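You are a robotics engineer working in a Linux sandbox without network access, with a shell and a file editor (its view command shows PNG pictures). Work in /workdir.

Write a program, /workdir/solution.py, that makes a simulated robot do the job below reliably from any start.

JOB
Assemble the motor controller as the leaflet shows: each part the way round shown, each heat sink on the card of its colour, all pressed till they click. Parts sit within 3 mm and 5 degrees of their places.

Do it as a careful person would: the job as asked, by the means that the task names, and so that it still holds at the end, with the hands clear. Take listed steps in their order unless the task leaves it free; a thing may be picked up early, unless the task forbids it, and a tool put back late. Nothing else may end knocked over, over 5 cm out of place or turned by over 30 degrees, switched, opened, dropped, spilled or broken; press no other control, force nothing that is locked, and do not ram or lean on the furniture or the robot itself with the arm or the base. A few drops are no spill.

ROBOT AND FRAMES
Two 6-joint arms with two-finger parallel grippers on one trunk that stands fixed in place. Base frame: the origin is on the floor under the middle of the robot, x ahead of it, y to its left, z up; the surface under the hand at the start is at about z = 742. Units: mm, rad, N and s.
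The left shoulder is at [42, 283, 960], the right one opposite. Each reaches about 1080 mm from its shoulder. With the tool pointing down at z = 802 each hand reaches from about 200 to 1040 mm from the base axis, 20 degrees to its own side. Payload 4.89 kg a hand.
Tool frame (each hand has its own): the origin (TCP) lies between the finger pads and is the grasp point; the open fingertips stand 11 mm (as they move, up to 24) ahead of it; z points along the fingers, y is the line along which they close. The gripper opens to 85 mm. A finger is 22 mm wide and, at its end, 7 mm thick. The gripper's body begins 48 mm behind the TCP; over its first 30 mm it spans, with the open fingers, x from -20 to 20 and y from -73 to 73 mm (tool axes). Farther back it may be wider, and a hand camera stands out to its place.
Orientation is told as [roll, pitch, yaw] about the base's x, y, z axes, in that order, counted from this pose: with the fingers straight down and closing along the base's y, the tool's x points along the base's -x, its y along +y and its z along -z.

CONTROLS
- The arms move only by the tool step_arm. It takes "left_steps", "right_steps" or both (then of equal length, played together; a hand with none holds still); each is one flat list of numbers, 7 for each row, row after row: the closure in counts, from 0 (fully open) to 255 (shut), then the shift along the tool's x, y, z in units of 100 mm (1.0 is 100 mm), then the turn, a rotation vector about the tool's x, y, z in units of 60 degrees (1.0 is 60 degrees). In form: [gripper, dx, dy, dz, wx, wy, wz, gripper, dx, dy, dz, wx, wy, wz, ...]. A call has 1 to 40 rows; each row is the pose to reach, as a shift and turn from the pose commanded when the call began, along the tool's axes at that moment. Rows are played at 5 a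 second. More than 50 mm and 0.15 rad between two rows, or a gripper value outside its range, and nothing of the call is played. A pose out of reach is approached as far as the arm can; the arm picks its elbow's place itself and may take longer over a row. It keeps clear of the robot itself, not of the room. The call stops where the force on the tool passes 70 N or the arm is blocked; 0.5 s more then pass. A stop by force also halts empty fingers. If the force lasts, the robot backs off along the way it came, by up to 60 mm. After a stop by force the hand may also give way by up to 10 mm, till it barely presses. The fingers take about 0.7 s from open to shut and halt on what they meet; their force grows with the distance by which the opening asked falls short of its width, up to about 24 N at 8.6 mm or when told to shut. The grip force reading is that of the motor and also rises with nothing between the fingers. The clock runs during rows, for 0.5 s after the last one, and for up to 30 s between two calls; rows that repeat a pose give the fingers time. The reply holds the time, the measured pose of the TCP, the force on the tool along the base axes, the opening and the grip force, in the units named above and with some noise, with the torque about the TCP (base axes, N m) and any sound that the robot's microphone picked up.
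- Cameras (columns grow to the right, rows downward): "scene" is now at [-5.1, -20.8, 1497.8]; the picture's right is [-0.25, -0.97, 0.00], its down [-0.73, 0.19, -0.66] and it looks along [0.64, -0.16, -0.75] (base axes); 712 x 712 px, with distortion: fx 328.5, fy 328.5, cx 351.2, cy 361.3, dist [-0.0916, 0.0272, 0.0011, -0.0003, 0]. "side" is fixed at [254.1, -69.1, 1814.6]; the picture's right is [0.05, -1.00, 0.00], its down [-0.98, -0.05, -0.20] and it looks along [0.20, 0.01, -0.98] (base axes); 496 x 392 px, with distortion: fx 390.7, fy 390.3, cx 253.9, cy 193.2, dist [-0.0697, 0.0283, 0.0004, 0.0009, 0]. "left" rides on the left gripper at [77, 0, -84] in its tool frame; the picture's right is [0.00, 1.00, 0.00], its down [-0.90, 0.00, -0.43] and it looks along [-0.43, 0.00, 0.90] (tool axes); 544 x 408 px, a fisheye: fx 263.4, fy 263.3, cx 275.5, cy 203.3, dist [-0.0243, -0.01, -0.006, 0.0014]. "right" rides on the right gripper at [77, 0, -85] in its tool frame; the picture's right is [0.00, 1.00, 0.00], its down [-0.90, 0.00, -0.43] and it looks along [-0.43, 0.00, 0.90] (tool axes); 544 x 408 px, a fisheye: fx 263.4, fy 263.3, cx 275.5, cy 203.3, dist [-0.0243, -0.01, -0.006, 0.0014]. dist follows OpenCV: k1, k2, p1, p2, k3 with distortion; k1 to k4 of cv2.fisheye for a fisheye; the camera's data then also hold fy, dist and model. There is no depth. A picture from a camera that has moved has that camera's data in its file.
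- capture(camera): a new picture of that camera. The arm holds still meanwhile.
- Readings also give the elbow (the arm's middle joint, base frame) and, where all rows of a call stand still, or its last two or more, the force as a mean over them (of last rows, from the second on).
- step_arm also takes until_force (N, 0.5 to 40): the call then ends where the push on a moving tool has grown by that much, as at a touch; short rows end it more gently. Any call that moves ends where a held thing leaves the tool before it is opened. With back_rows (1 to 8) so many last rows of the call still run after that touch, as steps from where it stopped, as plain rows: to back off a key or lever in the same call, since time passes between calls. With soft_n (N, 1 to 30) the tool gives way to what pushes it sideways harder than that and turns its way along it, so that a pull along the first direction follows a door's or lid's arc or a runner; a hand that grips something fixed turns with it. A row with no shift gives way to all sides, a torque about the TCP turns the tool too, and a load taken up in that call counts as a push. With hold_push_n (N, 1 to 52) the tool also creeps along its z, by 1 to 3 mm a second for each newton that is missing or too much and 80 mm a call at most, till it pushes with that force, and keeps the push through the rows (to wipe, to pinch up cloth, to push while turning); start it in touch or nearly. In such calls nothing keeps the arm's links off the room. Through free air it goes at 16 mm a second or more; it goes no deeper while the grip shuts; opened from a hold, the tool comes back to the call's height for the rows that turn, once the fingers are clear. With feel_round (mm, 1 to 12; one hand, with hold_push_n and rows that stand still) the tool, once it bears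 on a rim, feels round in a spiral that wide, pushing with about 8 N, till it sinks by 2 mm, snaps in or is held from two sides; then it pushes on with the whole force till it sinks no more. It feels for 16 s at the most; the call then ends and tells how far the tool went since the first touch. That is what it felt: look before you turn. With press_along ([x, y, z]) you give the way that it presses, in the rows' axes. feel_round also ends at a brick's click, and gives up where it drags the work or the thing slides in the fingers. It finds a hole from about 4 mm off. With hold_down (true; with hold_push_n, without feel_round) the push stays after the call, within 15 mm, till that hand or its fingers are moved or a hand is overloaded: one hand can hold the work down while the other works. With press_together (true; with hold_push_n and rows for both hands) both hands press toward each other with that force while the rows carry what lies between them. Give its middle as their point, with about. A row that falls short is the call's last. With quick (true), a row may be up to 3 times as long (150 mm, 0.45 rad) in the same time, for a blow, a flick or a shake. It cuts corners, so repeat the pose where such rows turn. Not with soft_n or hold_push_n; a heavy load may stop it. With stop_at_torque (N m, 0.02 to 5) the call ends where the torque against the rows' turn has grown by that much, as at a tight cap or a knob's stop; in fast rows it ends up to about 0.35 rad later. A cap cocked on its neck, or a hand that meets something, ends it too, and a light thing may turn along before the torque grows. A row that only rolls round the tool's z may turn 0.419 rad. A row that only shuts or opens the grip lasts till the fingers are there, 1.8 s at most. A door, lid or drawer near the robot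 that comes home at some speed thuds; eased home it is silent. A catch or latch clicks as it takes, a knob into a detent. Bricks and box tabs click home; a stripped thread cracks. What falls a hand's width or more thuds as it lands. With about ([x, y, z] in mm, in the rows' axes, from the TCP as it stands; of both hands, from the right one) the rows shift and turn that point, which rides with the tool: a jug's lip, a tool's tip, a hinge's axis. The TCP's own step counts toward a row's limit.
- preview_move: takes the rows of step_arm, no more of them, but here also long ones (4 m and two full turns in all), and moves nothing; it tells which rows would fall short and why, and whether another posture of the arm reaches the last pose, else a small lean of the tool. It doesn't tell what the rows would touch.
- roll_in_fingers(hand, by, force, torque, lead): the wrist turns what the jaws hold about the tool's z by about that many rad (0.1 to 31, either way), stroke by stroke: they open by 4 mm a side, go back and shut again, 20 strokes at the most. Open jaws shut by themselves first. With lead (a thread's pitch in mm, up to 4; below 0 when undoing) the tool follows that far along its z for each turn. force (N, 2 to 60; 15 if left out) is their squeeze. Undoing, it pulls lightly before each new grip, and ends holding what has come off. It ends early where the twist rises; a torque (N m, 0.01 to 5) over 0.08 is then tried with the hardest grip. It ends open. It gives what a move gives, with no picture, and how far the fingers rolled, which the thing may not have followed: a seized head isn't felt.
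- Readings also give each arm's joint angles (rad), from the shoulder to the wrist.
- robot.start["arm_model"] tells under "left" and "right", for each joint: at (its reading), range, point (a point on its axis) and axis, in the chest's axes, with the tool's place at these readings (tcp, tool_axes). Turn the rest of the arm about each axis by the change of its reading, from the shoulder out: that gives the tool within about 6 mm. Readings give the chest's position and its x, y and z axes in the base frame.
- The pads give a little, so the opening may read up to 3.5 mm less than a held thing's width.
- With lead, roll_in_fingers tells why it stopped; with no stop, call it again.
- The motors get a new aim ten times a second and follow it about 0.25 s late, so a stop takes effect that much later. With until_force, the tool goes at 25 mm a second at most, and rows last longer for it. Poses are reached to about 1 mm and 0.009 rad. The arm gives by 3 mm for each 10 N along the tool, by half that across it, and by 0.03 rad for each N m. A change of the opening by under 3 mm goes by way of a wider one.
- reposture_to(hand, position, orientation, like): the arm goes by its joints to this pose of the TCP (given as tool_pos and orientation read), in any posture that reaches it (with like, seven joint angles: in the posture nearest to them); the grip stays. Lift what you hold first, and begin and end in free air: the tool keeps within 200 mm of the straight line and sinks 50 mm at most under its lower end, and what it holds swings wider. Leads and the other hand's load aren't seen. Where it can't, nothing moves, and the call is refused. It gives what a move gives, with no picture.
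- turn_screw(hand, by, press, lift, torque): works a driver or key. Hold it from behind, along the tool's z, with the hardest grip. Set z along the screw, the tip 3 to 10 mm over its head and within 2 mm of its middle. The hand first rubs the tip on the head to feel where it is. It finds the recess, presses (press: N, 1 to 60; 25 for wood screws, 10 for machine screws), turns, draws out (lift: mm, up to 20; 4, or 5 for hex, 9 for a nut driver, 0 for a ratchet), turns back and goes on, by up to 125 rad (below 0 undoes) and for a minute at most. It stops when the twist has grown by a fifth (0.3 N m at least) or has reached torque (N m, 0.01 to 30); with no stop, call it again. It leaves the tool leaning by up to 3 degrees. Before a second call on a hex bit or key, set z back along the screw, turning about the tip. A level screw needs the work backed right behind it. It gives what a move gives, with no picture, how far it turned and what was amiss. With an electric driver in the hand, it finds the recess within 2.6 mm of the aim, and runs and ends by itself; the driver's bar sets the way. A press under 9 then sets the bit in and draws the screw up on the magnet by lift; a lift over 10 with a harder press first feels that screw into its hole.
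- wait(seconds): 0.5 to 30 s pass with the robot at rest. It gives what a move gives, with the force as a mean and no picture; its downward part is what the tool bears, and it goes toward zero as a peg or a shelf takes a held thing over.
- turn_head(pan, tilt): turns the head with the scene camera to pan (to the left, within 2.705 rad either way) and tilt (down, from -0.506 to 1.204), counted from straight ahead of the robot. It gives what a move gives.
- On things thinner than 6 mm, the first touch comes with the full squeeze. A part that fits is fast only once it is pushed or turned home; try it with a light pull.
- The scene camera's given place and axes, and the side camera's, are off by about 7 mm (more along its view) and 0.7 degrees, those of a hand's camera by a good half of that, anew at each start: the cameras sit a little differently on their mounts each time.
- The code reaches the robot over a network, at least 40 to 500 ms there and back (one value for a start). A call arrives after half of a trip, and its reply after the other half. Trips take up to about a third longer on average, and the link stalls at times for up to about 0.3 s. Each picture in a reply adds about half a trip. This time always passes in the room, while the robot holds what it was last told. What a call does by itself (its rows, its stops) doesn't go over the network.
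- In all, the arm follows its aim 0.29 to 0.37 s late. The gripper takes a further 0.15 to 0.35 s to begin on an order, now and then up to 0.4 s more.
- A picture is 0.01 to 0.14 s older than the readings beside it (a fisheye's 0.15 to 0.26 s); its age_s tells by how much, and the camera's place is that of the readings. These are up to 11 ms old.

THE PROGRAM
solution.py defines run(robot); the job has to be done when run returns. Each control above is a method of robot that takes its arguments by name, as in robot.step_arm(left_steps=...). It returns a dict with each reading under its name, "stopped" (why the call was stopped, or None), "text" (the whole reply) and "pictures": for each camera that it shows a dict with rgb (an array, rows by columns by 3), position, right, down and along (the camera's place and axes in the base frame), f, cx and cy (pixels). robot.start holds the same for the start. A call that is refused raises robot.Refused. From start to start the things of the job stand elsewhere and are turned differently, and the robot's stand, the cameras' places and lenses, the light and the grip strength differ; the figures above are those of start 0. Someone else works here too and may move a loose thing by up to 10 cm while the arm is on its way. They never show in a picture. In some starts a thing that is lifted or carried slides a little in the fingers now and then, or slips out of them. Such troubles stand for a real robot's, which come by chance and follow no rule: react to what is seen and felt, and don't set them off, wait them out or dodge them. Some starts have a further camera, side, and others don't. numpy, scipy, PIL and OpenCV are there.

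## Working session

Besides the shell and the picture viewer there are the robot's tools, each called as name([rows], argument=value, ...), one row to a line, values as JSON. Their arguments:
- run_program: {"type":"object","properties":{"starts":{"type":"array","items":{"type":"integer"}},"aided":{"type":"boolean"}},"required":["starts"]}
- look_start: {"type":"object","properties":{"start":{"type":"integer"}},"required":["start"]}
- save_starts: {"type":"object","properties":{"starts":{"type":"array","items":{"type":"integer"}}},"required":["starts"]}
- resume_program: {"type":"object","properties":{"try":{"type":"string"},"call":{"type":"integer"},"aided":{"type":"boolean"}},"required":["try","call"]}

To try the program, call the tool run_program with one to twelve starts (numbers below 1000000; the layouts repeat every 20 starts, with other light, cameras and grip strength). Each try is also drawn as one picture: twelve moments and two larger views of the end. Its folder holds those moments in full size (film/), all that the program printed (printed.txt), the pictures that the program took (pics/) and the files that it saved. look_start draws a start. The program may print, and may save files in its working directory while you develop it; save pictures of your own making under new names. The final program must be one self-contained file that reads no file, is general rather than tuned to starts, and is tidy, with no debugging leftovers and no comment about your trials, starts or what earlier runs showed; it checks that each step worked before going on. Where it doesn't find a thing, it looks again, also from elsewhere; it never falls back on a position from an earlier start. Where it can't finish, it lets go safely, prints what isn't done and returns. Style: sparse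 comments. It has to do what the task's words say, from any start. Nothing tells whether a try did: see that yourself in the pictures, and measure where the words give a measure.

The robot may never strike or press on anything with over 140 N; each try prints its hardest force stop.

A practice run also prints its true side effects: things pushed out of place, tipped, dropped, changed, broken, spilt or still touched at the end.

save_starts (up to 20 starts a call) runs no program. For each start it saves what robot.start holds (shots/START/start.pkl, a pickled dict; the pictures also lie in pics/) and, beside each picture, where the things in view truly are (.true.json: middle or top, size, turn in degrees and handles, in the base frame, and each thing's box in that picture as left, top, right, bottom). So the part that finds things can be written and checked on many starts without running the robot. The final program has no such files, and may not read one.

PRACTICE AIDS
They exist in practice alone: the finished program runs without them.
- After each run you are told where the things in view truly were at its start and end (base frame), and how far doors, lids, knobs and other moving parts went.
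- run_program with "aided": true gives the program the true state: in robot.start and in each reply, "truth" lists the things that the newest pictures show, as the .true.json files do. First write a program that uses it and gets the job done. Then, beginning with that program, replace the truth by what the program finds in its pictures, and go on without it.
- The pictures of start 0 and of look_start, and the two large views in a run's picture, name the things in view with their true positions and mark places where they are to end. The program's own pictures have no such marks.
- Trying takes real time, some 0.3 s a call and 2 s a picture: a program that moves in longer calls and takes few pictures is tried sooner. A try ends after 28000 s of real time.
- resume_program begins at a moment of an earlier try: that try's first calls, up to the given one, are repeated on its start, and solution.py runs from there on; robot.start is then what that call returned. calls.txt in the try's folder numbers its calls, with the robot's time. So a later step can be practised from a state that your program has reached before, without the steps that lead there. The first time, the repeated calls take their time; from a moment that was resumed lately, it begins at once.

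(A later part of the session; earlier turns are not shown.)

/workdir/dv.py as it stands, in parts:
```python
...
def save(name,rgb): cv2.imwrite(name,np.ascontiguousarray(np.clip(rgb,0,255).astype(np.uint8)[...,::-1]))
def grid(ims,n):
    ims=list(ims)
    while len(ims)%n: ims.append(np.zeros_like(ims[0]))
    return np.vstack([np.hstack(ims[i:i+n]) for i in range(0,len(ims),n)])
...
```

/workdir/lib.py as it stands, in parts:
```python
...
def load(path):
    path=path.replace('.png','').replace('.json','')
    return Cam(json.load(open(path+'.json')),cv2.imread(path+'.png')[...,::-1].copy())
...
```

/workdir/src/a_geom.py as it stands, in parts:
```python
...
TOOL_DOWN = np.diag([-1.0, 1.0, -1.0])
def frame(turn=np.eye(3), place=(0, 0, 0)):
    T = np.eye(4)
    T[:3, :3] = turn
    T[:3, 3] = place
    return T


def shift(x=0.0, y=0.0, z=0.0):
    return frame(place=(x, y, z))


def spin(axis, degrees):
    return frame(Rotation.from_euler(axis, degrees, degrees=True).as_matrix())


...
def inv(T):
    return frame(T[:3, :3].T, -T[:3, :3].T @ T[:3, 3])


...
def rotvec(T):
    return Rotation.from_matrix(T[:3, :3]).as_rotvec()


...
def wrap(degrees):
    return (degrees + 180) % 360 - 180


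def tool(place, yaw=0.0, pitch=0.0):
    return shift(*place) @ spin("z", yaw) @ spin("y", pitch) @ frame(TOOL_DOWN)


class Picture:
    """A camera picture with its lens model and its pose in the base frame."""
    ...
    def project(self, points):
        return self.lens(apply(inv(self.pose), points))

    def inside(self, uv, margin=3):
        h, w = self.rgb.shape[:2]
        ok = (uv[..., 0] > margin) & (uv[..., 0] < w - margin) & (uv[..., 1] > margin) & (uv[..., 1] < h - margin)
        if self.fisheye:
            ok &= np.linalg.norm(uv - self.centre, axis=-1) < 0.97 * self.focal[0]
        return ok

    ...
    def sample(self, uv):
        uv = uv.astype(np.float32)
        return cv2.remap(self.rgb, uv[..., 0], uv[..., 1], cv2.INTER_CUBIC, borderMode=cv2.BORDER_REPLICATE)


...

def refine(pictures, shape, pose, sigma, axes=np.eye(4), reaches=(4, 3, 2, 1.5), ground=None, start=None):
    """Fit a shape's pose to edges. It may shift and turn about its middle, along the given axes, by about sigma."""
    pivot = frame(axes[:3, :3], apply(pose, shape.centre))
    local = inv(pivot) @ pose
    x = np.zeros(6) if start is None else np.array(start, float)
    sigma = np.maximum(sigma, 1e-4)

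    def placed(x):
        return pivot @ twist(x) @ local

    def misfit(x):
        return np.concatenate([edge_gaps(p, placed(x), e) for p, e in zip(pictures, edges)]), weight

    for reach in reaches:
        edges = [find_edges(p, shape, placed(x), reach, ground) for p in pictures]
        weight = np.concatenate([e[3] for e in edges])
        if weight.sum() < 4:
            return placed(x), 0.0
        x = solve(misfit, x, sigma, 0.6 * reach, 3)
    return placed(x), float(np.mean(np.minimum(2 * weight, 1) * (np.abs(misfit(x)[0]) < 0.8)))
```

View /workdir/start0/pics/000_scene.png

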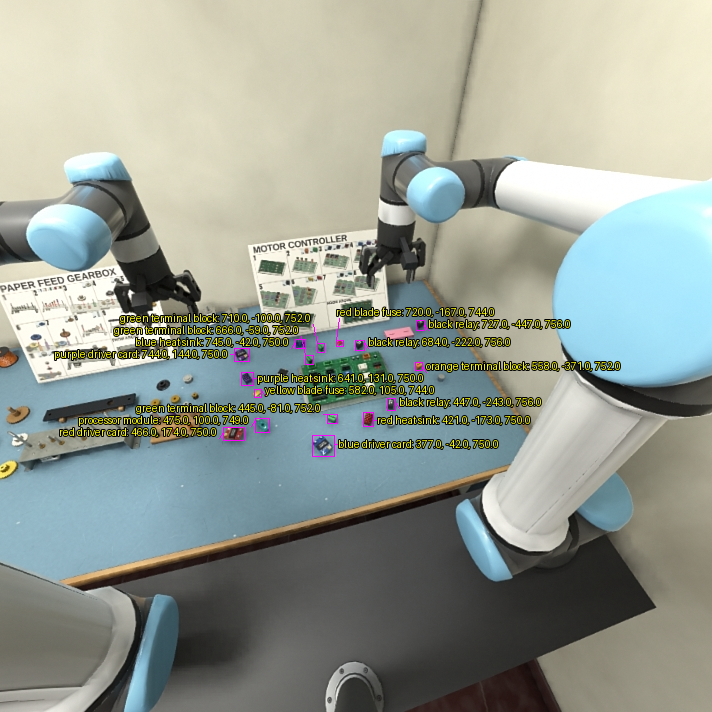

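```bash
cd /workdir && ls runs/002_start0 runs/002_start0/pics runs/005_start0 start0/pics shots/0 shots/0/pics; cat shots/0/pics/*scene*.true.json | head -c 3000; cat solution.py | tail -30
```

```text
runs/002_start0:
calls.txt
film
film.png
pics
printed.txt
solution.py

runs/002_start0/pics:
000_left.json
000_left.png
000_right.json
000_right.png
000_scene.json
000_scene.png
000_side.json
000_side.png
004_right.json
004_right.png
006_right.json
006_right.png
008_right.json
008_right.png
011_right.json
011_right.png
013_right.json
013_right.png
015_right.json
015_right.png
018_right.json
018_right.png
020_right.json
020_right.png
022_right.json
022_right.png
025_right.json
025_right.png
028_right.json
028_right.png
031_right.json
031_right.png
033_right.json
033_right.png
036_right.json
036_right.png
038_right.json
038_right.png
040_right.json
040_right.png
043_right.json
043_right.png
045_right.json
045_right.png
047_right.json
047_right.png
050_right.json
050_right.png
052_right.json
052_right.png
054_right.json
054_right.png
057_right.json
057_right.png
059_right.json
059_right.png
061_right.json
061_right.png
064_right.json
064_right.png
066_right.json
066_right.png
068_right.json
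068_right.png

runs/005_start0:
calls.txt
film
film.png
log.pkl
pics
printed.txt
solution.py

shots/0:
pics
start.pkl

shots/0/pics:
000_left.json
000_left.png
000_left.true.json
000_right.json
000_right.png
000_right.true.json
000_scene.json
000_scene.png
000_scene.true.json
000_side.json
000_side.png
000_side.true.json

start0/pics:
000_left.json
000_left.png
000_right.json
000_right.png
000_scene.json
000_scene.png
000_side.json
000_side.png
{"time_s": 0.0, "things": [{"name": "red driver card", "centre": [466.0, 174.0, 750.0], "size": [34.0, 44.0, 16.0], "yaw": 159.0, "tilt": 0, "foot_top_z": [742.0, 758.0], "box": [223, 427, 244, 440]}, {"name": "red heat sink", "centre": [421.0, -173.0, 750.0], "size": [30.0, 20.0, 16.0], "yaw": -33.0, "tilt": 0, "foot_top_z": [742.0, 758.0], "box": [363, 412, 373, 426]}, {"name": "purple driver card", "centre": [744.0, 144.0, 750.0], "size": [34.0, 44.0, 16.0], "yaw": -69.0, "tilt": 0, "foot_top_z": [742.0, 758.0], "box": [234, 348, 249, 361]}, {"name": "purple heat sink", "centre": [641.0, 131.0, 750.0], "size": [30.0, 20.0, 16.0], "yaw": 22.0, "tilt": 0, "foot_top_z": [742.0, 758.0], "box": [241, 372, 253, 385]}, {"name": "blue driver card", "centre": [377.0, -42.0, 750.0], "size": [34.0, 44.0, 16.0], "yaw": -62.0, "tilt": 0, "foot_top_z": [742.0, 758.0], "box": [312, 435, 334, 456]}, {"name": "blue heat sink", "centre": [745.0, -42.0, 750.0], "size": [30.0, 20.0, 16.0], "yaw": 82.0, "tilt": 0, "foot_top_z": [742.0, 758.0], "box": [295, 339, 305, 348]}, {"name": "green terminal block", "centre": [445.0, -81.0, 752.0], "size": [22.0, 13.0, 21.0], "yaw": 51.0, "tilt": 0, "foot_top_z": [742.0, 763.0], "box": [327, 414, 337, 423]}, {"name": "green terminal block", "centre": [666.0, -59.0, 752.0], "size": [22.0, 13.0, 21.0], "yaw": -160.0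, "tilt": 0, "foot_top_z": [742.0, 763.0], "box": [305, 355, 313, 364]}, {"name": "green terminal block", "centre": [710.0, -100.0, 752.0], "size": [22.0, 13.0, 21.0], "yaw": 30.0, "tilt": 0, "foot_top_z": [742.0, 763.0], "box": [317, 343, 324, 352]}, {"name": "orange terminal block", "centre": [558.0, -371.0, 752.0], "size": [16.0, 13.0, 21.0], "yaw": 103.0, "tilt": 0, "foot_top_z": [742.0, 763.0], "box": [415, 362, 422, 370]}, {"name": "black relay", "centre": [727.0, -447.0, 756.0], "size": [22.0, 16.0, 28.0], "yaw": -72.0, "tilt": 0, "foot_top_z": [742.0, 770.0], "box": [416, 320, 424, 330]}, {"name": "black relay", "centre": [447.0, -243.0, 756.0], "size": [22.0, 16.0, 28.0], "yaw": -28.0, "tilt": 0, "foot_top_z": [742.0, 770.0], "box": [387, 398, 395, 410]}, {"name": "black relay", "centre": [684.0, -222.0, 756.0], "size": [22.0, 16.0, 28.0], "yaw": -63.0, "tilt": 0, "foot_top_z": [742.0, 770.0], "box": [355, 340, 364, 350]}, {"name": "red blade fuse", "centre": [720.0, -167.0, 744.0], "size": [19.0, 5.0, 19.0], "yaw": 115.0, "tilt": 87, "foot_top_z": [741.0, 747.0], "box": [336, 340, 343, 346]}, {"name": "yellow blade fuse", "centre": [582.0, 105.0, 744.0], "size": [19.0, 5.0, 19.0], "yaw": 123.0, "tilt": 87, "foot_top_z": [741.0, 747.0], "box": [254, 389, 261, 397]}, {"name": "processor module", "centre": [475.0, 100.0, 749.0], "size": [46.0, 18.0, 14.0], "yaw": -152.0, "tilt": 0, "foot_top_z": [742.0, 756.0], "box": [255, 418, 269, 432]}]}def look(A,t,dist,yaw,pitch,zmin=812):
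    R=deg(0,pitch,yaw); al=R@np.array([-.431,0,.902])
    c=np.array(t)-al*dist; p=c-R@np.array([77,0,-85.])
    assert p[2]>=zmin,p
    r=A.go(p,R,hold=2)
    if r['stopped']: print('STOP',r['stopped'])
def cnt(w): return float(np.clip((85.1-w)*3,0,255))
def tip(w): return float(np.interp(w,[0,8.8,18.4,32.4,45.5,64.9,85.1],[24,24.3,24.3,23.3,21.7,17.7,10.9]))
def wrap(a): return (a+180)%360-180
def run(robot):
    A=Arm(robot,'right')
    A.go([560,-150,850],deg(),hold=2)
    np.set_printoptions(precision=2,suppress=True,linewidth=200)
    p0=A.p.copy(); cmd=np.zeros(6); out=[]
    def st(d,hold=1):
        nonlocal cmd
        d=np.array(d,float); cmd=cmd+d
        row=[0,*(R0@d[:3]/100),*(R0@d[3:]*1e-3/np.radians(60))]
        r=A.take(robot.step_arm(right_steps=[float(x) for x in row*hold]))
        print(cmd,A.p-p0,np.array(r['right_orientation'])*1e3,np.round(A.q,3).tolist(),A.F)
    for i in range(3): st(np.zeros(6))
    for ax,s in ((0,.3),(1,.3),(2,.3),(5,3),(3,3)):
        for sg,n in ((1,5),(-1,10),(1,5)):
            for i in range(n): st(np.eye(6)[ax]*s*sg)
        print()
    for i in range(6): st([0,0,-3,0,0,0])
    for i in range(3): st([0,0,3,0,0,0])
    for i in range(3): st([0,0,-3,0,0,0])
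    for i in range(4):
        r=A.take(robot.wait(seconds=.5)); print(A.p-p0,r['right_orientation'],A.F)
```

```bash
cd /workdir && cat runs/002_start0/calls.txt | head -80 | cut -c1-150; python3 -c "
from dv import *
import glob
fs=sorted(glob.glob('runs/002_start0/pics/0[0-9][0-9]_right.png'))
ims=[cv2.resize(cv2.imread(f)[...,::-1],(272,204)) for f in fs]
for im,f in zip(ims,fs): cv2.putText(im,f[-13:-10],(5,20),0,.6,(255,0,0),2)
save('v/a.png',grid(ims,6))"
```

```text
1 2.2 s step_arm
2 5.7 s step_arm
3 5.9 s capture
4 7.9 s step_arm
5 8.2 s capture
6 10.0 s step_arm
7 10.3 s capture
8 12.1 s step_arm
9 12.4 s capture
10 14.2 s step_arm
11 14.5 s capture
12 16.3 s step_arm
13 16.6 s capture
14 18.4 s step_arm
15 18.7 s capture
16 20.5 s step_arm
17 20.8 s capture
18 22.8 s step_arm
19 23.1 s capture
20 25.5 s step_arm
21 25.8 s capture
22 28.4 s step_arm
23 30.3 s step_arm
24 30.6 s capture
25 32.4 s step_arm
26 32.6 s capture
27 34.2 s step_arm
28 34.5 s capture
29 36.0 s step_arm
30 36.3 s capture
31 37.7 s step_arm
32 37.9 s capture
33 39.7 s step_arm
34 40.0 s capture
35 41.8 s step_arm
36 42.1 s capture
37 43.5 s step_arm
38 43.8 s capture
39 45.6 s step_arm
40 46.0 s capture
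41 47.6 s step_arm
42 47.9 s capture
43 49.5 s step_arm
44 49.8 s capture
45 52.2 s step_arm
46 52.5 s capture
47 54.4 s step_arm
48 54.8 s capture
49 56.6 s step_arm
50 56.9 s capture
51 58.6 s step_arm
52 58.8 s capture
53 60.3 s step_arm
54 60.6 s capture
55 62.1 s step_arm
56 62.4 s capture
57 64.8 s step_arm
58 65.0 s capture
```

View /workdir/v/a.png

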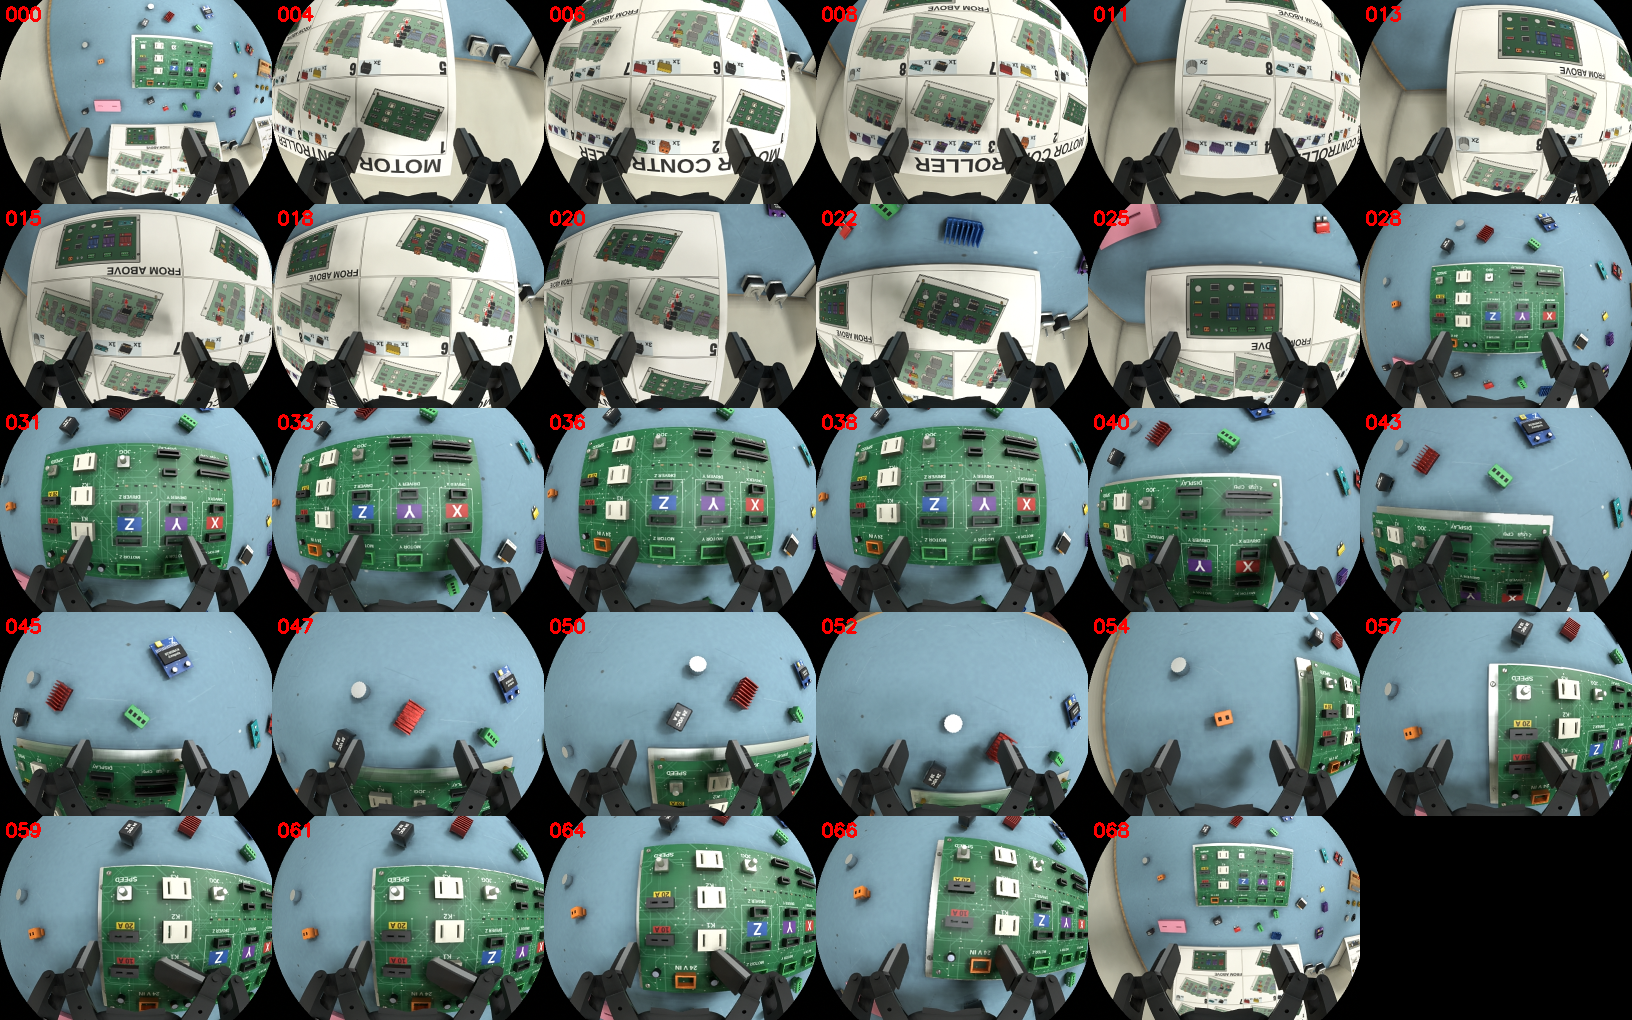

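```bash
cd /workdir && cat > t1.py <<'E'
from dv import *
ims=[]
for s in range(20):
    st=pickle.load(open(f'shots/{s}/start.pkl','rb'))
    p=Picture(st['pictures']['right'])
    X,Y=np.meshgrid(np.arange(1000,200,-2.),np.arange(400,-760,-2.),indexing='ij')
    P=np.stack([X,Y,X*0+750],-1)
    uv=p.project(P); im=p.sample(uv); im[~p.inside(uv)]=0
    im=np.clip(im,0,255).astype(np.uint8).copy(); cv2.putText(im,str(s),(5,25),0,.9,(255,0,0),2)
    ims.append(im)
save('v/a.png',grid(ims[:9],3)); save('v/b.png',grid(ims[9:],4))
E
python3 t1.py
```

```text
(no output)
```

View /workdir/v/a.png

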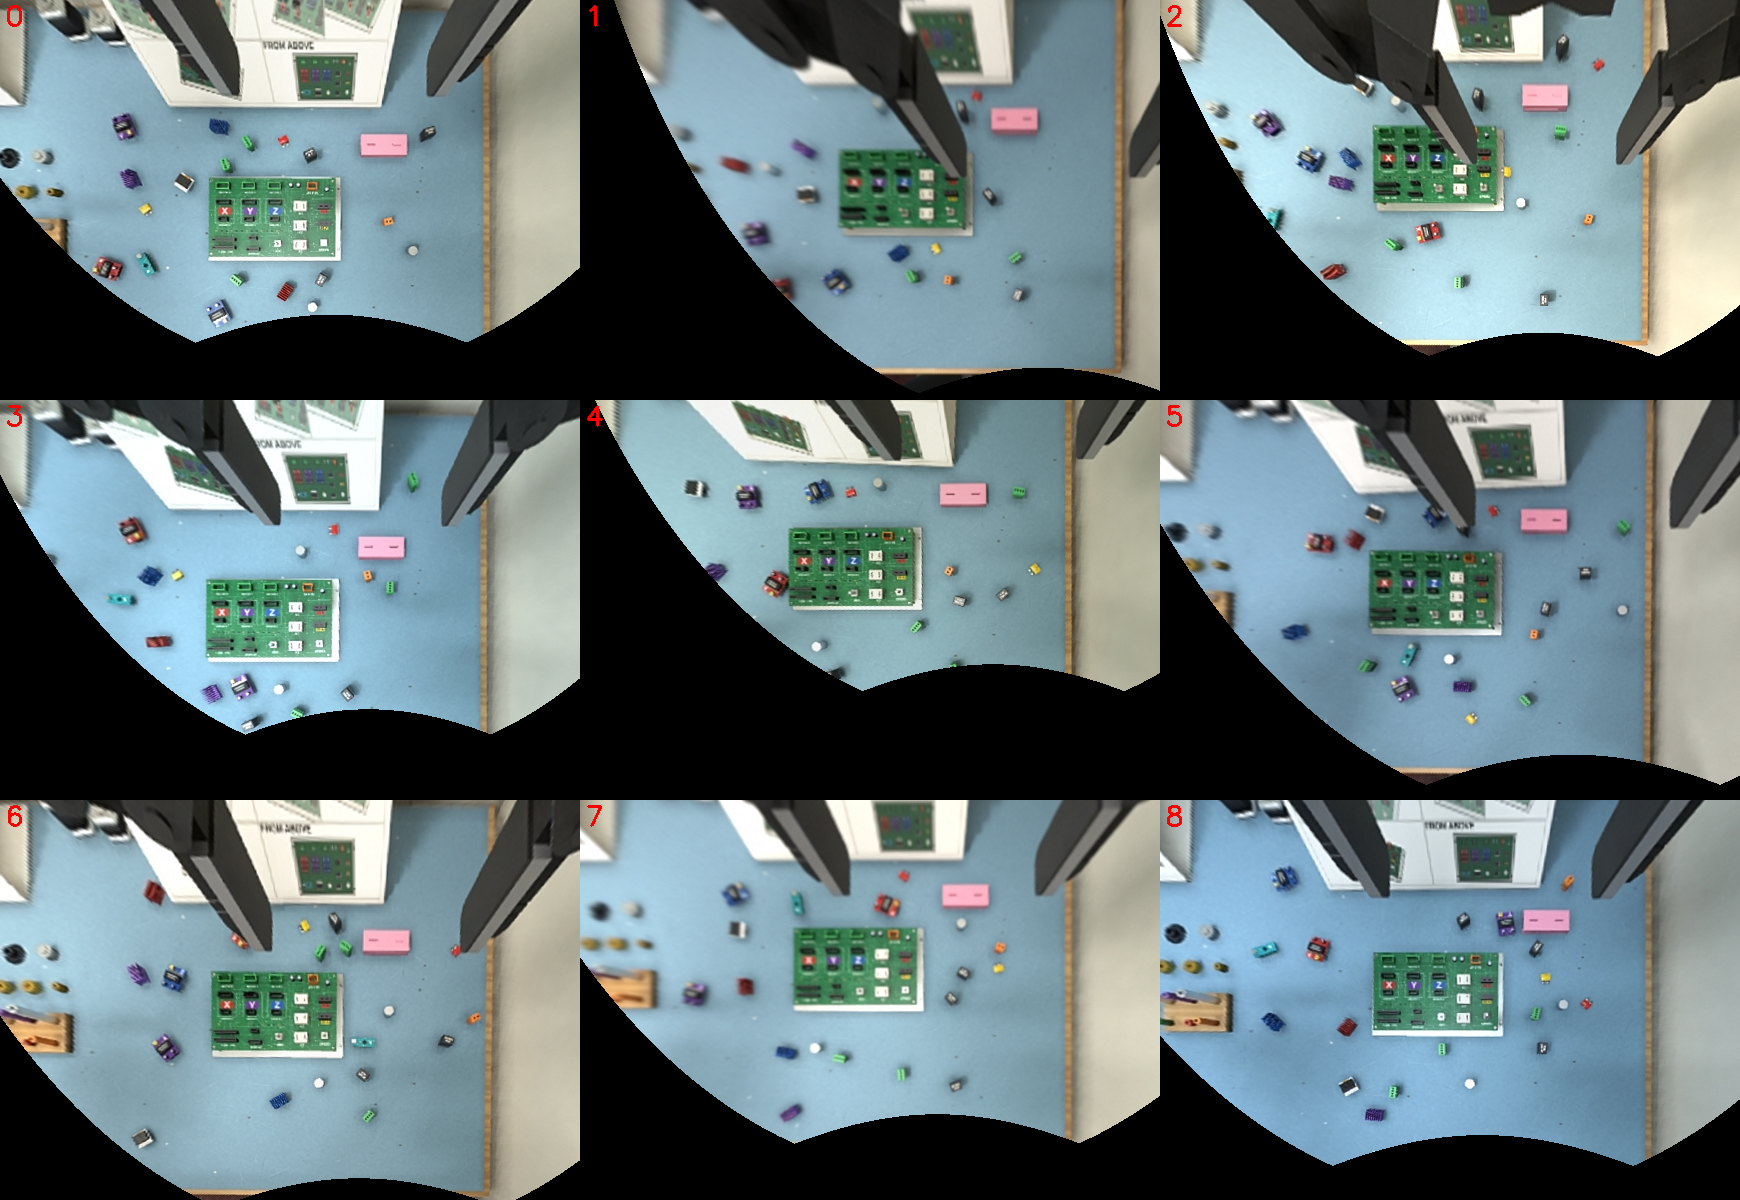

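View /workdir/v/b.png

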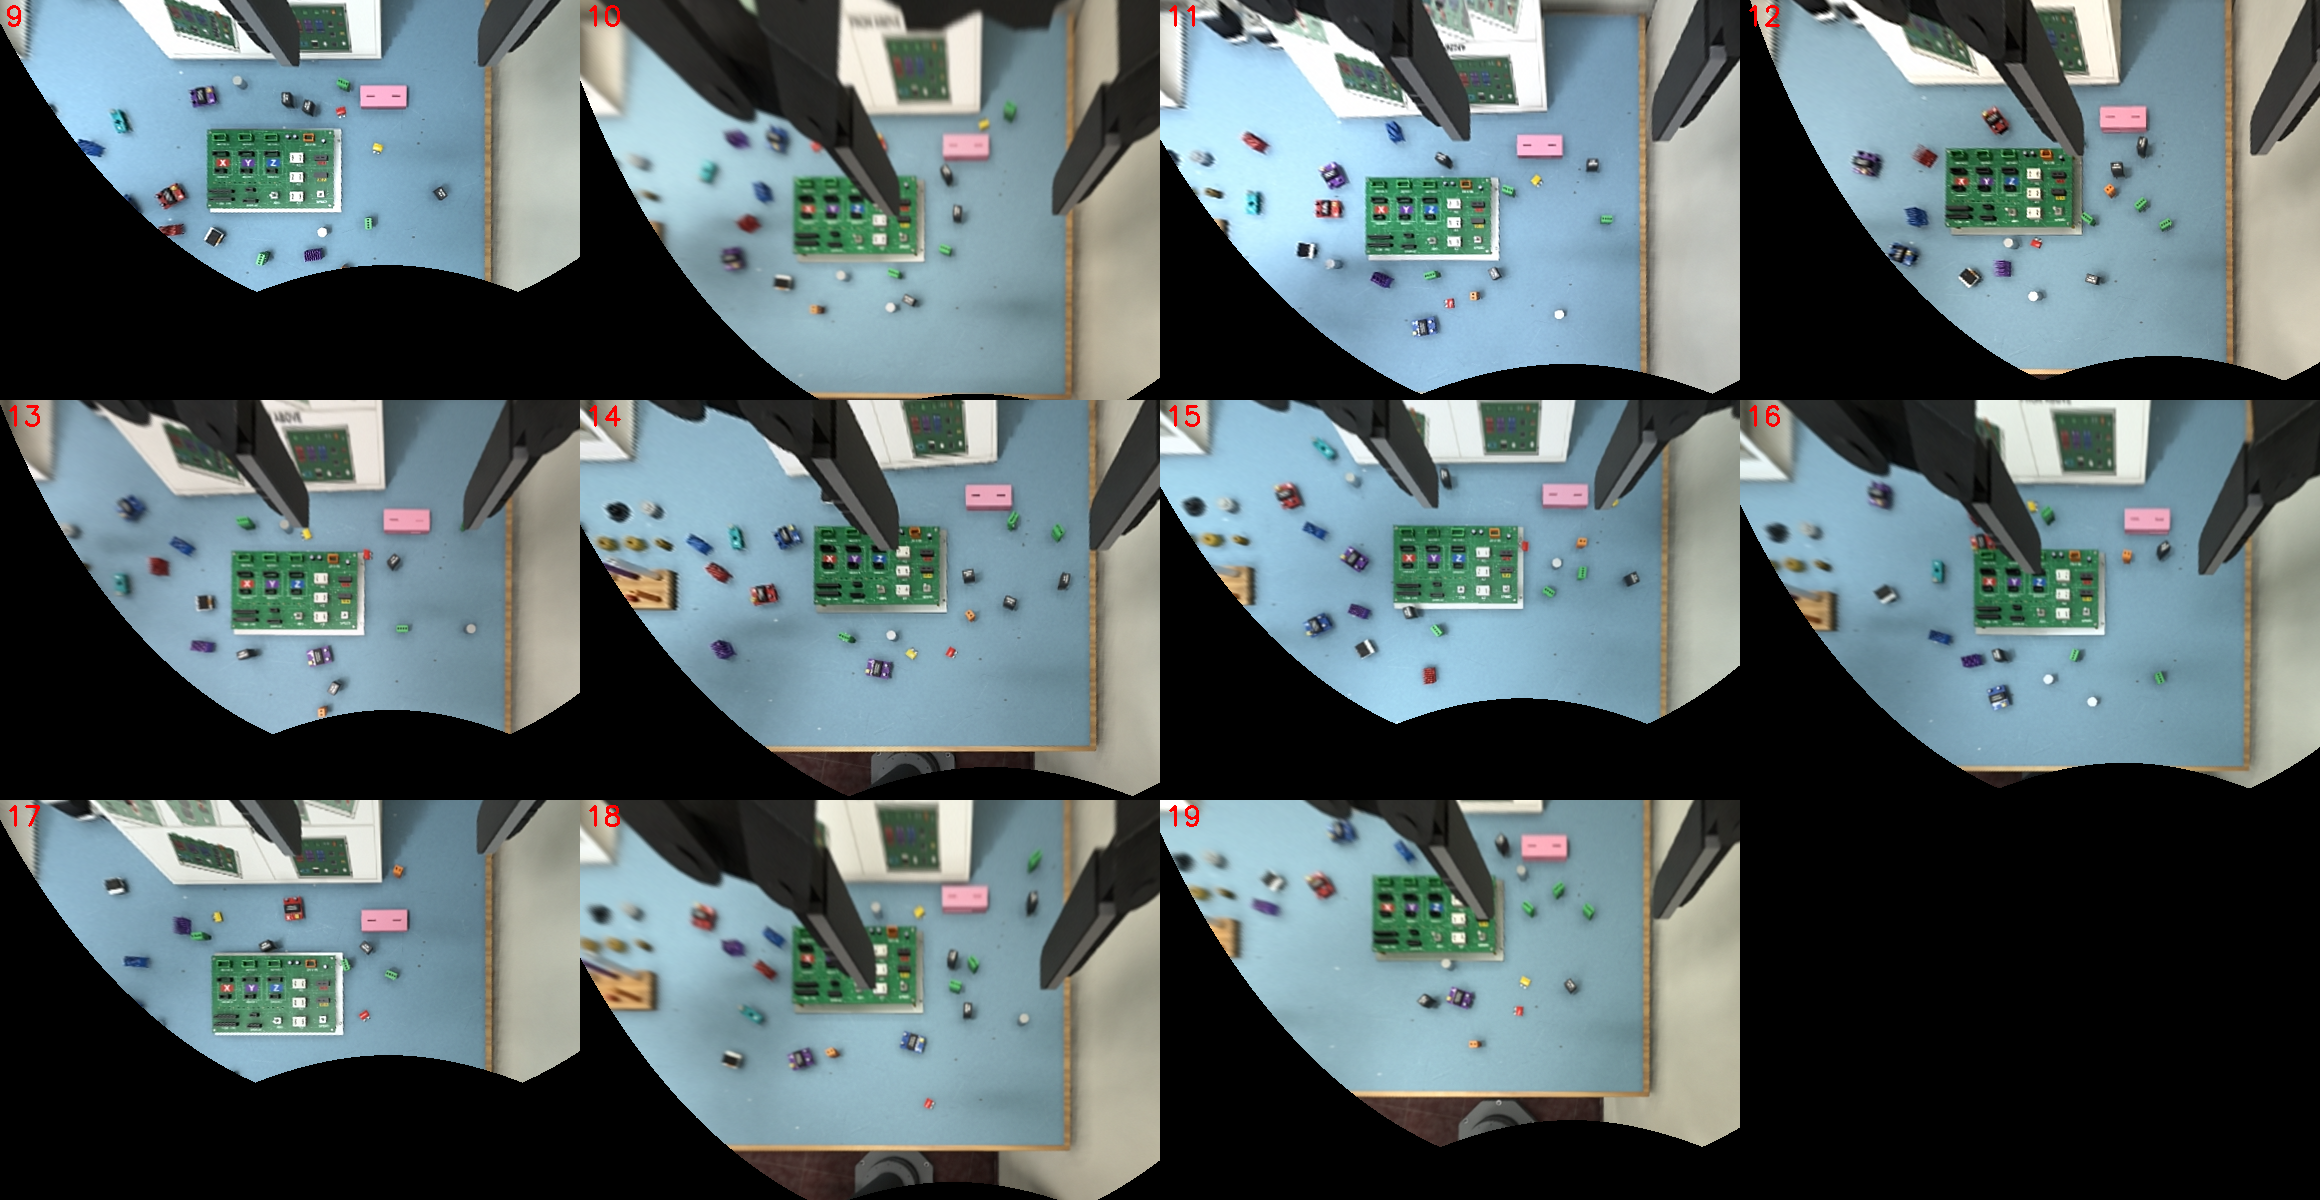

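```bash
cd /workdir && cat > t1.py <<'E'
from dv import *
st=pickle.load(open(f'shots/0/start.pkl','rb'))
print([k for k in st])
for h in ('right','left'):
    m=st['arm_model'][h]
    print(h); print(json.dumps(m,default=lambda a:np.round(a,3).tolist()))
print(st['text'][:1500])
ims=[]
for s in (0,4,14):
    st=pickle.load(open(f'shots/{s}/start.pkl','rb'))
    ims.append(np.asarray(st['pictures']['scene']['rgb']))
    print(s,st['pictures'].keys(),st['chest position'])
save('v/a.png',np.hstack(ims))
E
python3 t1.py
```

```text
['stopped', 'text', 'time', 'left_tool_pos', 'left_orientation', 'left_wrist_force', 'left_torque', 'left_width', 'left_grip_force', 'left_joint angles', 'left_elbow', 'right_tool_pos', 'right_orientation', 'right_wrist_force', 'right_torque', 'right_width', 'right_grip_force', 'right_joint angles', 'right_elbow', 'chest position', 'chest axes', 'head pan, tilt', 'pictures', 'arm_model']
right
{"at": [0.04538, 0.11065, 0.0, 1.66871, 1.77954, 1.5708, 0.04538], "range": [[-2.96706, 2.96706], [-1.65806, 1.95477], [0.0, 0.0], [0.03491, 2.86234], [-1.15192, 4.76475], [-2.96706, 2.96706], [-3.05433, 3.05433]], "point": [[60.0, -420.0, 0.0], [53.8, -282.1, 0.0], [53.8, -282.1, 0.0], [106.6, -410.9, 422.4], [489.7, -393.5, 341.2], [483.9, -266.6, 341.2], [583.8, -262.1, 241.2]], "axis": [[0.0, 0.0, 1.0], [-0.0453, 0.999, 0.0], [0.0, 0.0, 0.0], [-0.0453, 0.999, 0.0], [0.0453, -0.999, 0.0], [-0.999, -0.0453, -0.0001], [0.0001, 0.0, -1.0]], "slides": [false, false, false, false, false, false, false], "tcp": [583.9, -262.1, 99.2], "tool_axes": [[-1.0, 0.0, -0.0001], [0.0, 1.0, 0.0], [0.0001, 0.0, -1.0]]}
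left
{"at": [0.1295, 0.10629, 0.0, 1.6523, 1.75894, 1.57045, 0.12985], "range": [[-2.96706, 2.96706], [-1.65806, 1.95477], [0.0, 0.0], [0.03491, 2.86234], [-1.15192, 4.76475], [-2.96706, 2.96706], [-3.05433, 3.05433]], "point": [[60.0, 420.0, 0.0], [42.2, 283.2, 0.0], [42.2, 283.2, 0.0], [103.8, 407.2, 422.6], [485.7, 357.5, 349.4], [469.3, 231.6, 349.4], [568.5, 218.6, 249.4]], "axis": [[0.0, 0.0, -1.0], [0.1292, 0.9916, 0.0], [0.0, 0.0, 0.0], [0.1292, 0.9916, 0.0], [-0.1292, -0.9916, 0.0], [0.9916, -0.1292, 0.0002], [-0.0002, 0.0003, 1.0]], "slides": [false, false, false, false, false, false, false], "tcp": [568.5, 218.6, 107.4], "tool_axes": [[-1.0, -0.0003, -0.0002], [-0.0003, 1.0, -0.0003], [0.0002, -0.0003, -1.0]]}
time: 0.0
left_tool_pos: [568.4, 218.7, 1067.5]
left_orientation: [0.0, 0.0, 0.0]
left_wrist_force: [-0.3, -0.7, 0.3]
left_torque: [0.01, -0.03, 0.0]
left_width: 85.1
left_grip_force: 0.1
left_joint angles: [0.129, 0.106, 0.0, 1.653, 1.759, 1.571, 0.129]
left_elbow: [102.6, 409.0, 1382.1]
right_tool_pos: [583.8, -262.1, 1059.1]
right_orientation: [0.0, 0.0, 0.0]
right_wrist_force: [0.4, -0.7, 0.7]
right_torque: [-0.01, 0.01, 0.03]
right_width: 85.1
right_grip_force: 0.1
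right_joint angles: [0.045, 0.11, 0.0, 1.669, 1.78, 1.571, 0.045]
right_elbow: [108.4, -409.6, 1382.8]
chest position: [0.0, 0.0, 960.1]
chest axes: [[1.0, 0.0, 0.0], [0.0, 1.0, 0.0], [0.0, 0.0, 1.0]]
head pan, tilt: [-0.251, 0.848]
0 dict_keys(['scene', 'right', 'left', 'side']) [0.0, 0.0, 960.1]
4 dict_keys(['scene', 'right', 'left', 'side']) [-0.0, -0.1, 960.0]
14 dict_keys(['scene', 'right', 'left', 'side']) [0.0, -0.1, 960.0]
```

View /workdir/v/a.png

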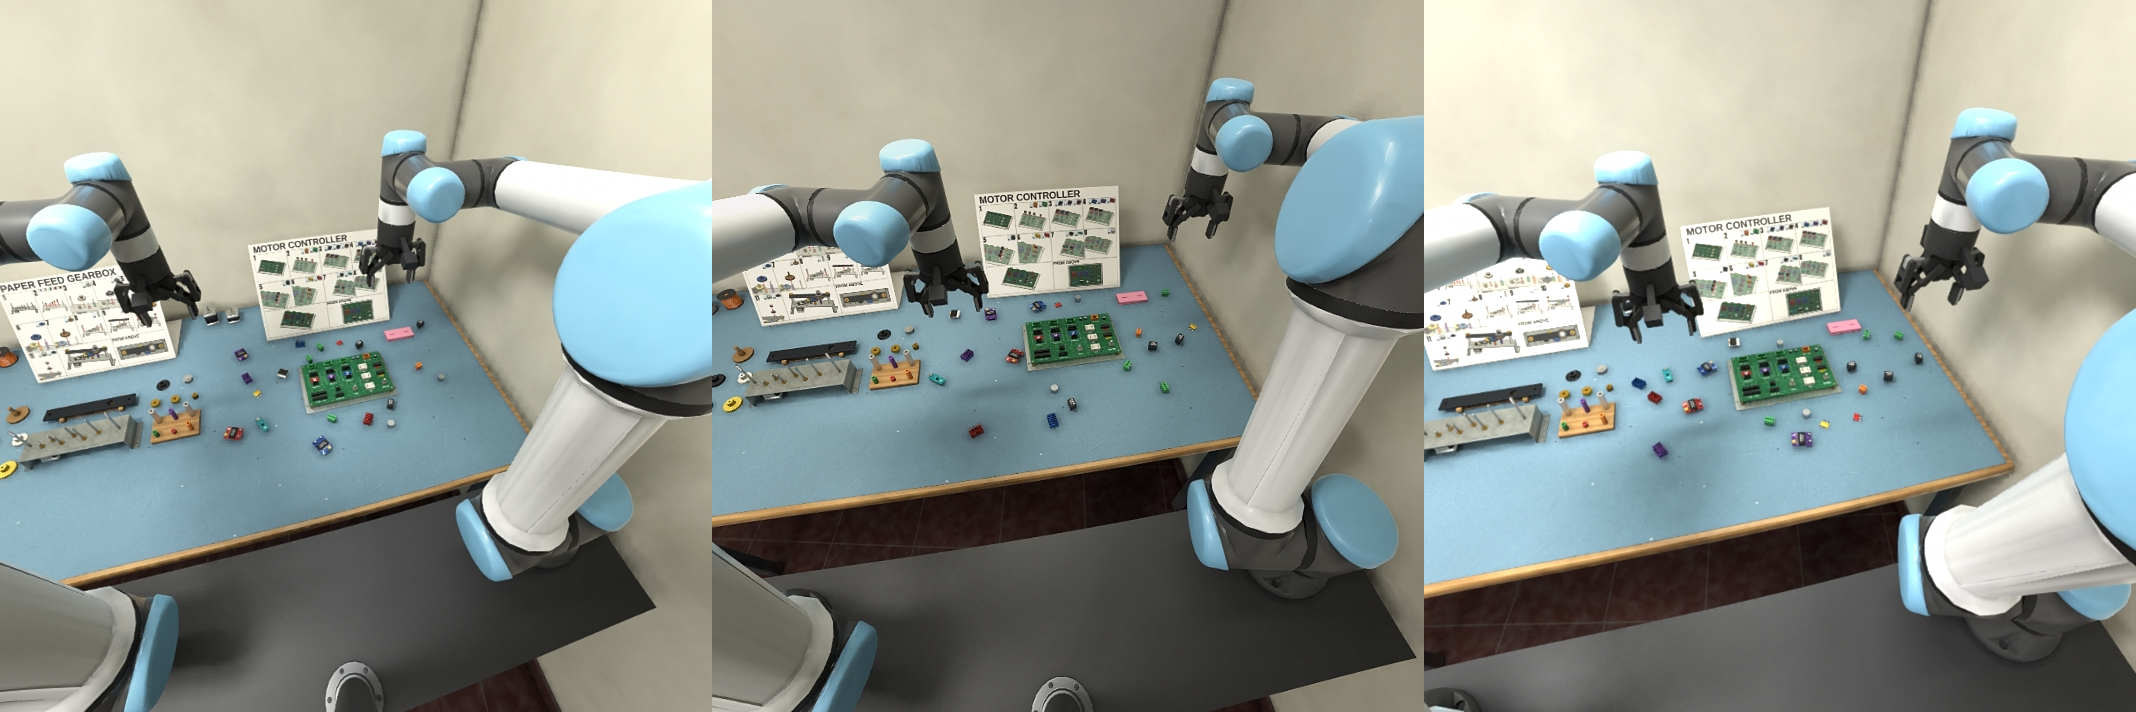

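```bash
cd /workdir && cat > t1.py <<'E'
from dv import *
ims=[]
for s,cam in ((0,'scene'),(14,'scene'),(14,'right'),(19,'right'),(0,'side'),(14,'side')):
    st=pickle.load(open(f'shots/{s}/start.pkl','rb'))
    p=Picture(st['pictures'][cam])
    row=[]
    for z in (0,742):
        X,Y=np.meshgrid(np.arange(1100,-300,-3.),np.arange(-400,-800,-3.),indexing='ij')
        P=np.stack([X,Y,X*0+z],-1)
        uv=p.project(P); im=p.sample(uv); im[~p.inside(uv)]=0
        im=np.clip(im*(1.6 if z==0 else 1),0,255).astype(np.uint8).copy()
        for y in (-500,-600,-700): im[::6,int((-400-y)/3)]=(255,0,0)
        row.append(im)
    ims.append(np.hstack(row))
save('v/a.png',cv2.resize(np.hstack(ims),None,fx=1.25,fy=1.6))
E
python3 t1.py
```

```text
(no output)
```

View /workdir/v/a.png

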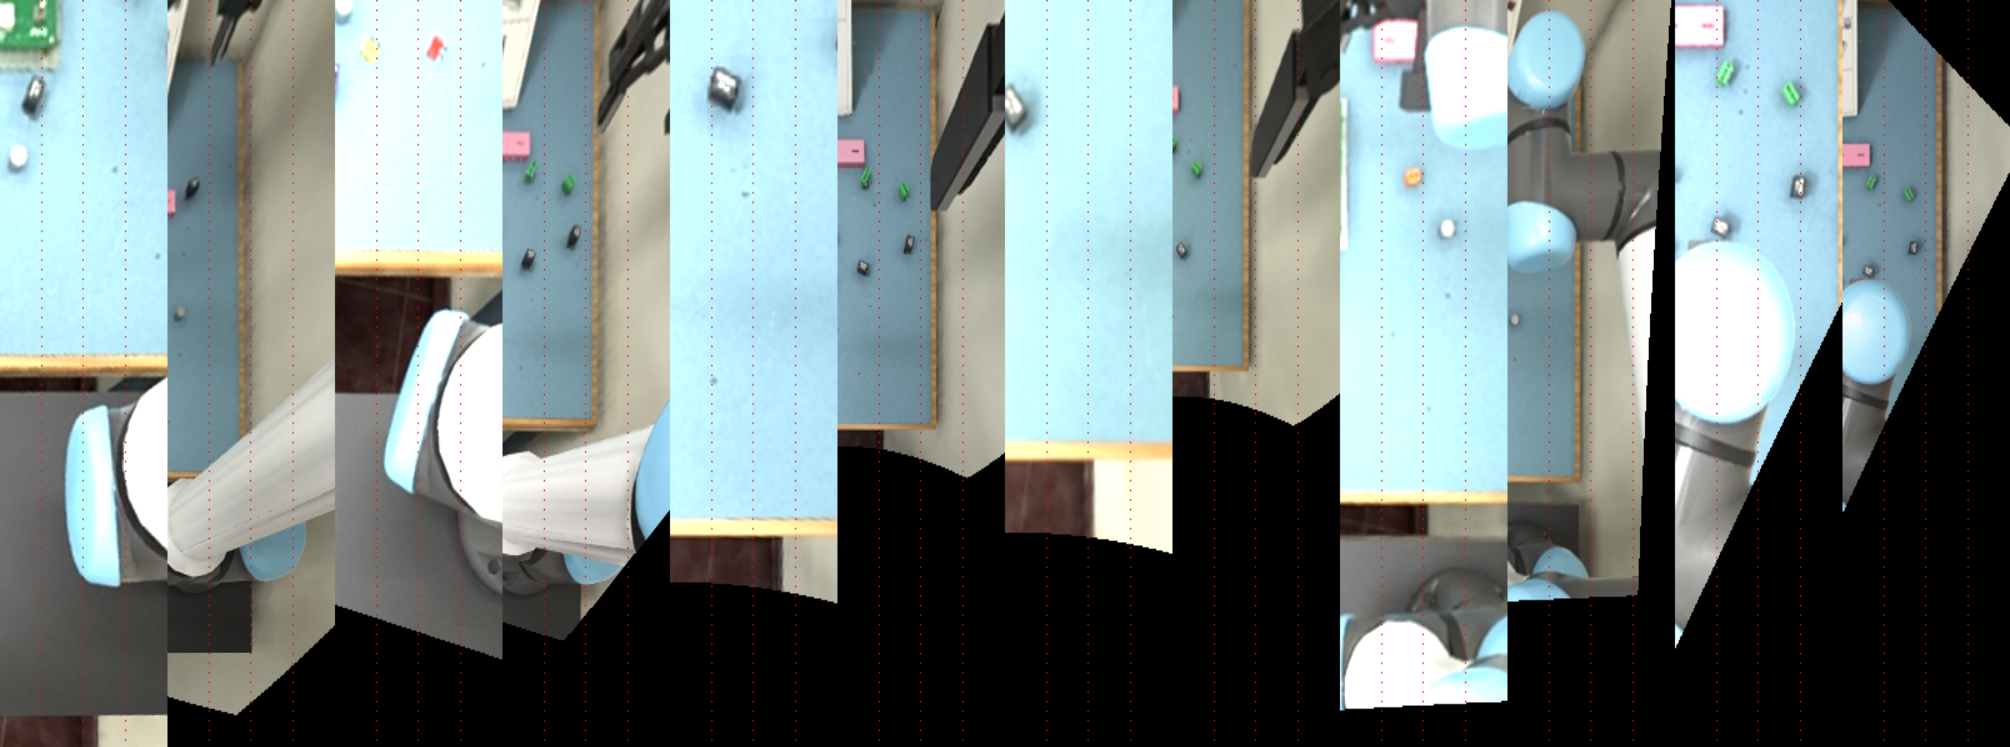

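```bash
cd /workdir && cat > mot2.py <<'E'
import pickle
np.set_printoptions(precision=2,suppress=True,linewidth=200)
MOUNT=frame(Rotation.from_matrix(np.array([[0,1,0],[-.9026,0,-.4305],[-.4305,0,.9026]]).T).as_matrix(),[77,0,-85])
X0={'right':np.array([1.533,-3.507,5.814,-6.691e-3,-3.24e-3,-2.363e-3]),'left':np.array([-1.496,-0.52,1.836,3.219e-3,-0.553e-3,2.236e-3])}
B0=shift(565.15,-150.05,763.5)@spin('z',-90.08)
LOG=[]
def tip(w): return float(np.interp(w,[0,8.8,18.4,32.4,45.5,64.9,85.1],[24,24.3,24.3,23.3,21.7,17.7,10.9]))
class Arm:
    def __init__(s,robot,name):
        s.robot=robot; s.name=name; s.take(robot.start); s.aim=s.pose.copy(); s.grip=0 if s.w>80 else 255 if robot.start[name+'_grip_force']>15 else (85.1-s.w)*3
    def take(s,r):
        n=s.name; s.last=r
        s.pose=frame(Rotation.from_euler('xyz',r[n+'_orientation']).as_matrix()@TOOL_DOWN,r[n+'_tool_pos']); s.w=r[n+'_width']; s.F=np.array(r[n+'_wrist_force'])
        return r
    def go(s,*poses,w=None,step=45,hold=1,**kw):
        if w is not None: s.grip=float(np.clip((85.1-w)*3,0,255))
        rows=[]; a=s.aim; path=[]
        for T in poses:
            r=rotvec(inv(a)@T); d=T[:3,3]-a[:3,3]
            n=int(max(1,np.ceil(np.linalg.norm(d)/step),np.ceil(np.linalg.norm(r)/0.14)))
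            path+=[frame(a[:3,:3]@Rotation.from_rotvec(r*i/n).as_matrix(),a[:3,3]+d*i/n) for i in range(1,n+1)]; a=T
        path+=[a]*hold
        for k in range(0,len(path),40):
            rows=[]
            for T in path[k:k+40]:
                D=inv(s.aim)@T; rows+=[s.grip,*(D[:3,3]/100),*(rotvec(D)/np.radians(60))]
            r=s.take(s.robot.step_arm(**{s.name+'_steps':[float(x) for x in rows]},**kw))
            s.aim=s.pose.copy() if r['stopped'] or kw else T
            if r['stopped']: break
        return r
    def shot(s,tag):
        r=s.robot.capture(camera=s.name)
        LOG.append(dict(tag=tag,hand=s.name,pic=r['pictures'][s.name],last={k:v for k,v in s.last.items() if k not in("pictures",'arm_model')}))
        pickle.dump(LOG,open('log.pkl','wb'))
    def say(s,tag,B=B0):
        extra=[l for l in s.last['text'].split('\n') if not l.startswith(('left','right','time','chest','head'))]
        print(tag,(inv(B)@s.pose)[:3,3],'F',s.F,'w',s.w,'t',s.last['time'],s.last['stopped'],' | '.join(extra)[:260])
def up(T,z): return shift(0,0,z)@T
def atz(T,z): T=T.copy(); T[2,3]=z; return T
def pick(A,x,y,yaw,tipz,w,opening=14):
    G=tool((x,y,tipz+tip(w)),yaw)
    A.go(atz(A.aim,max(850,A.aim[2,3])),atz(G,850),G,w=w+opening,hold=2); A.go(w=0,hold=4); H=A.pose.copy(); A.go(atz(G,850)); return H
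def at(u,v,z,yaw=0): return B0@shift(u,v,z)@spin('z',yaw+90)@frame(TOOL_DOWN)
E
cat > exp.py <<'E'
def run(robot):
    A=Arm(robot,'right')
    for (x,y,yaw),u,du,dv in (((445,-81,51),-90,0,0),((666,-59,20),-42,0,1.5),((710,-100,30),6,2,-2)):
        H=pick(A,x,y,wrap(yaw+90) if yaw<0 else yaw-90,752,22); h=H[2,3]-742
        A.go(at(u+du,58+dv,h+40),at(u+du,58+dv,h+13),hold=2); A.say('above %.1f'%h); A.shot('above')
        A.go(at(u+du,58+dv,h-3),until_force=4,hold=0); A.say('touch')
        if du or dv:
            A.go(hold=3,hold_push_n=25,feel_round=4); A.say('feel')
        else:
            for f in (6,10,15,20,30):
                A.go(hold=4,hold_push_n=f); A.say('push %d'%f)
        A.shot('in')
        A.go(up(A.pose,4),hold=2); A.say('pull')
        A.go(w=32,hold=3); A.go(up(A.aim,40)); A.shot('after')
    print(A.last['text'])
E
cat src/a_geom.py mot2.py exp.py > solution.py
```

```text
(no output)
```

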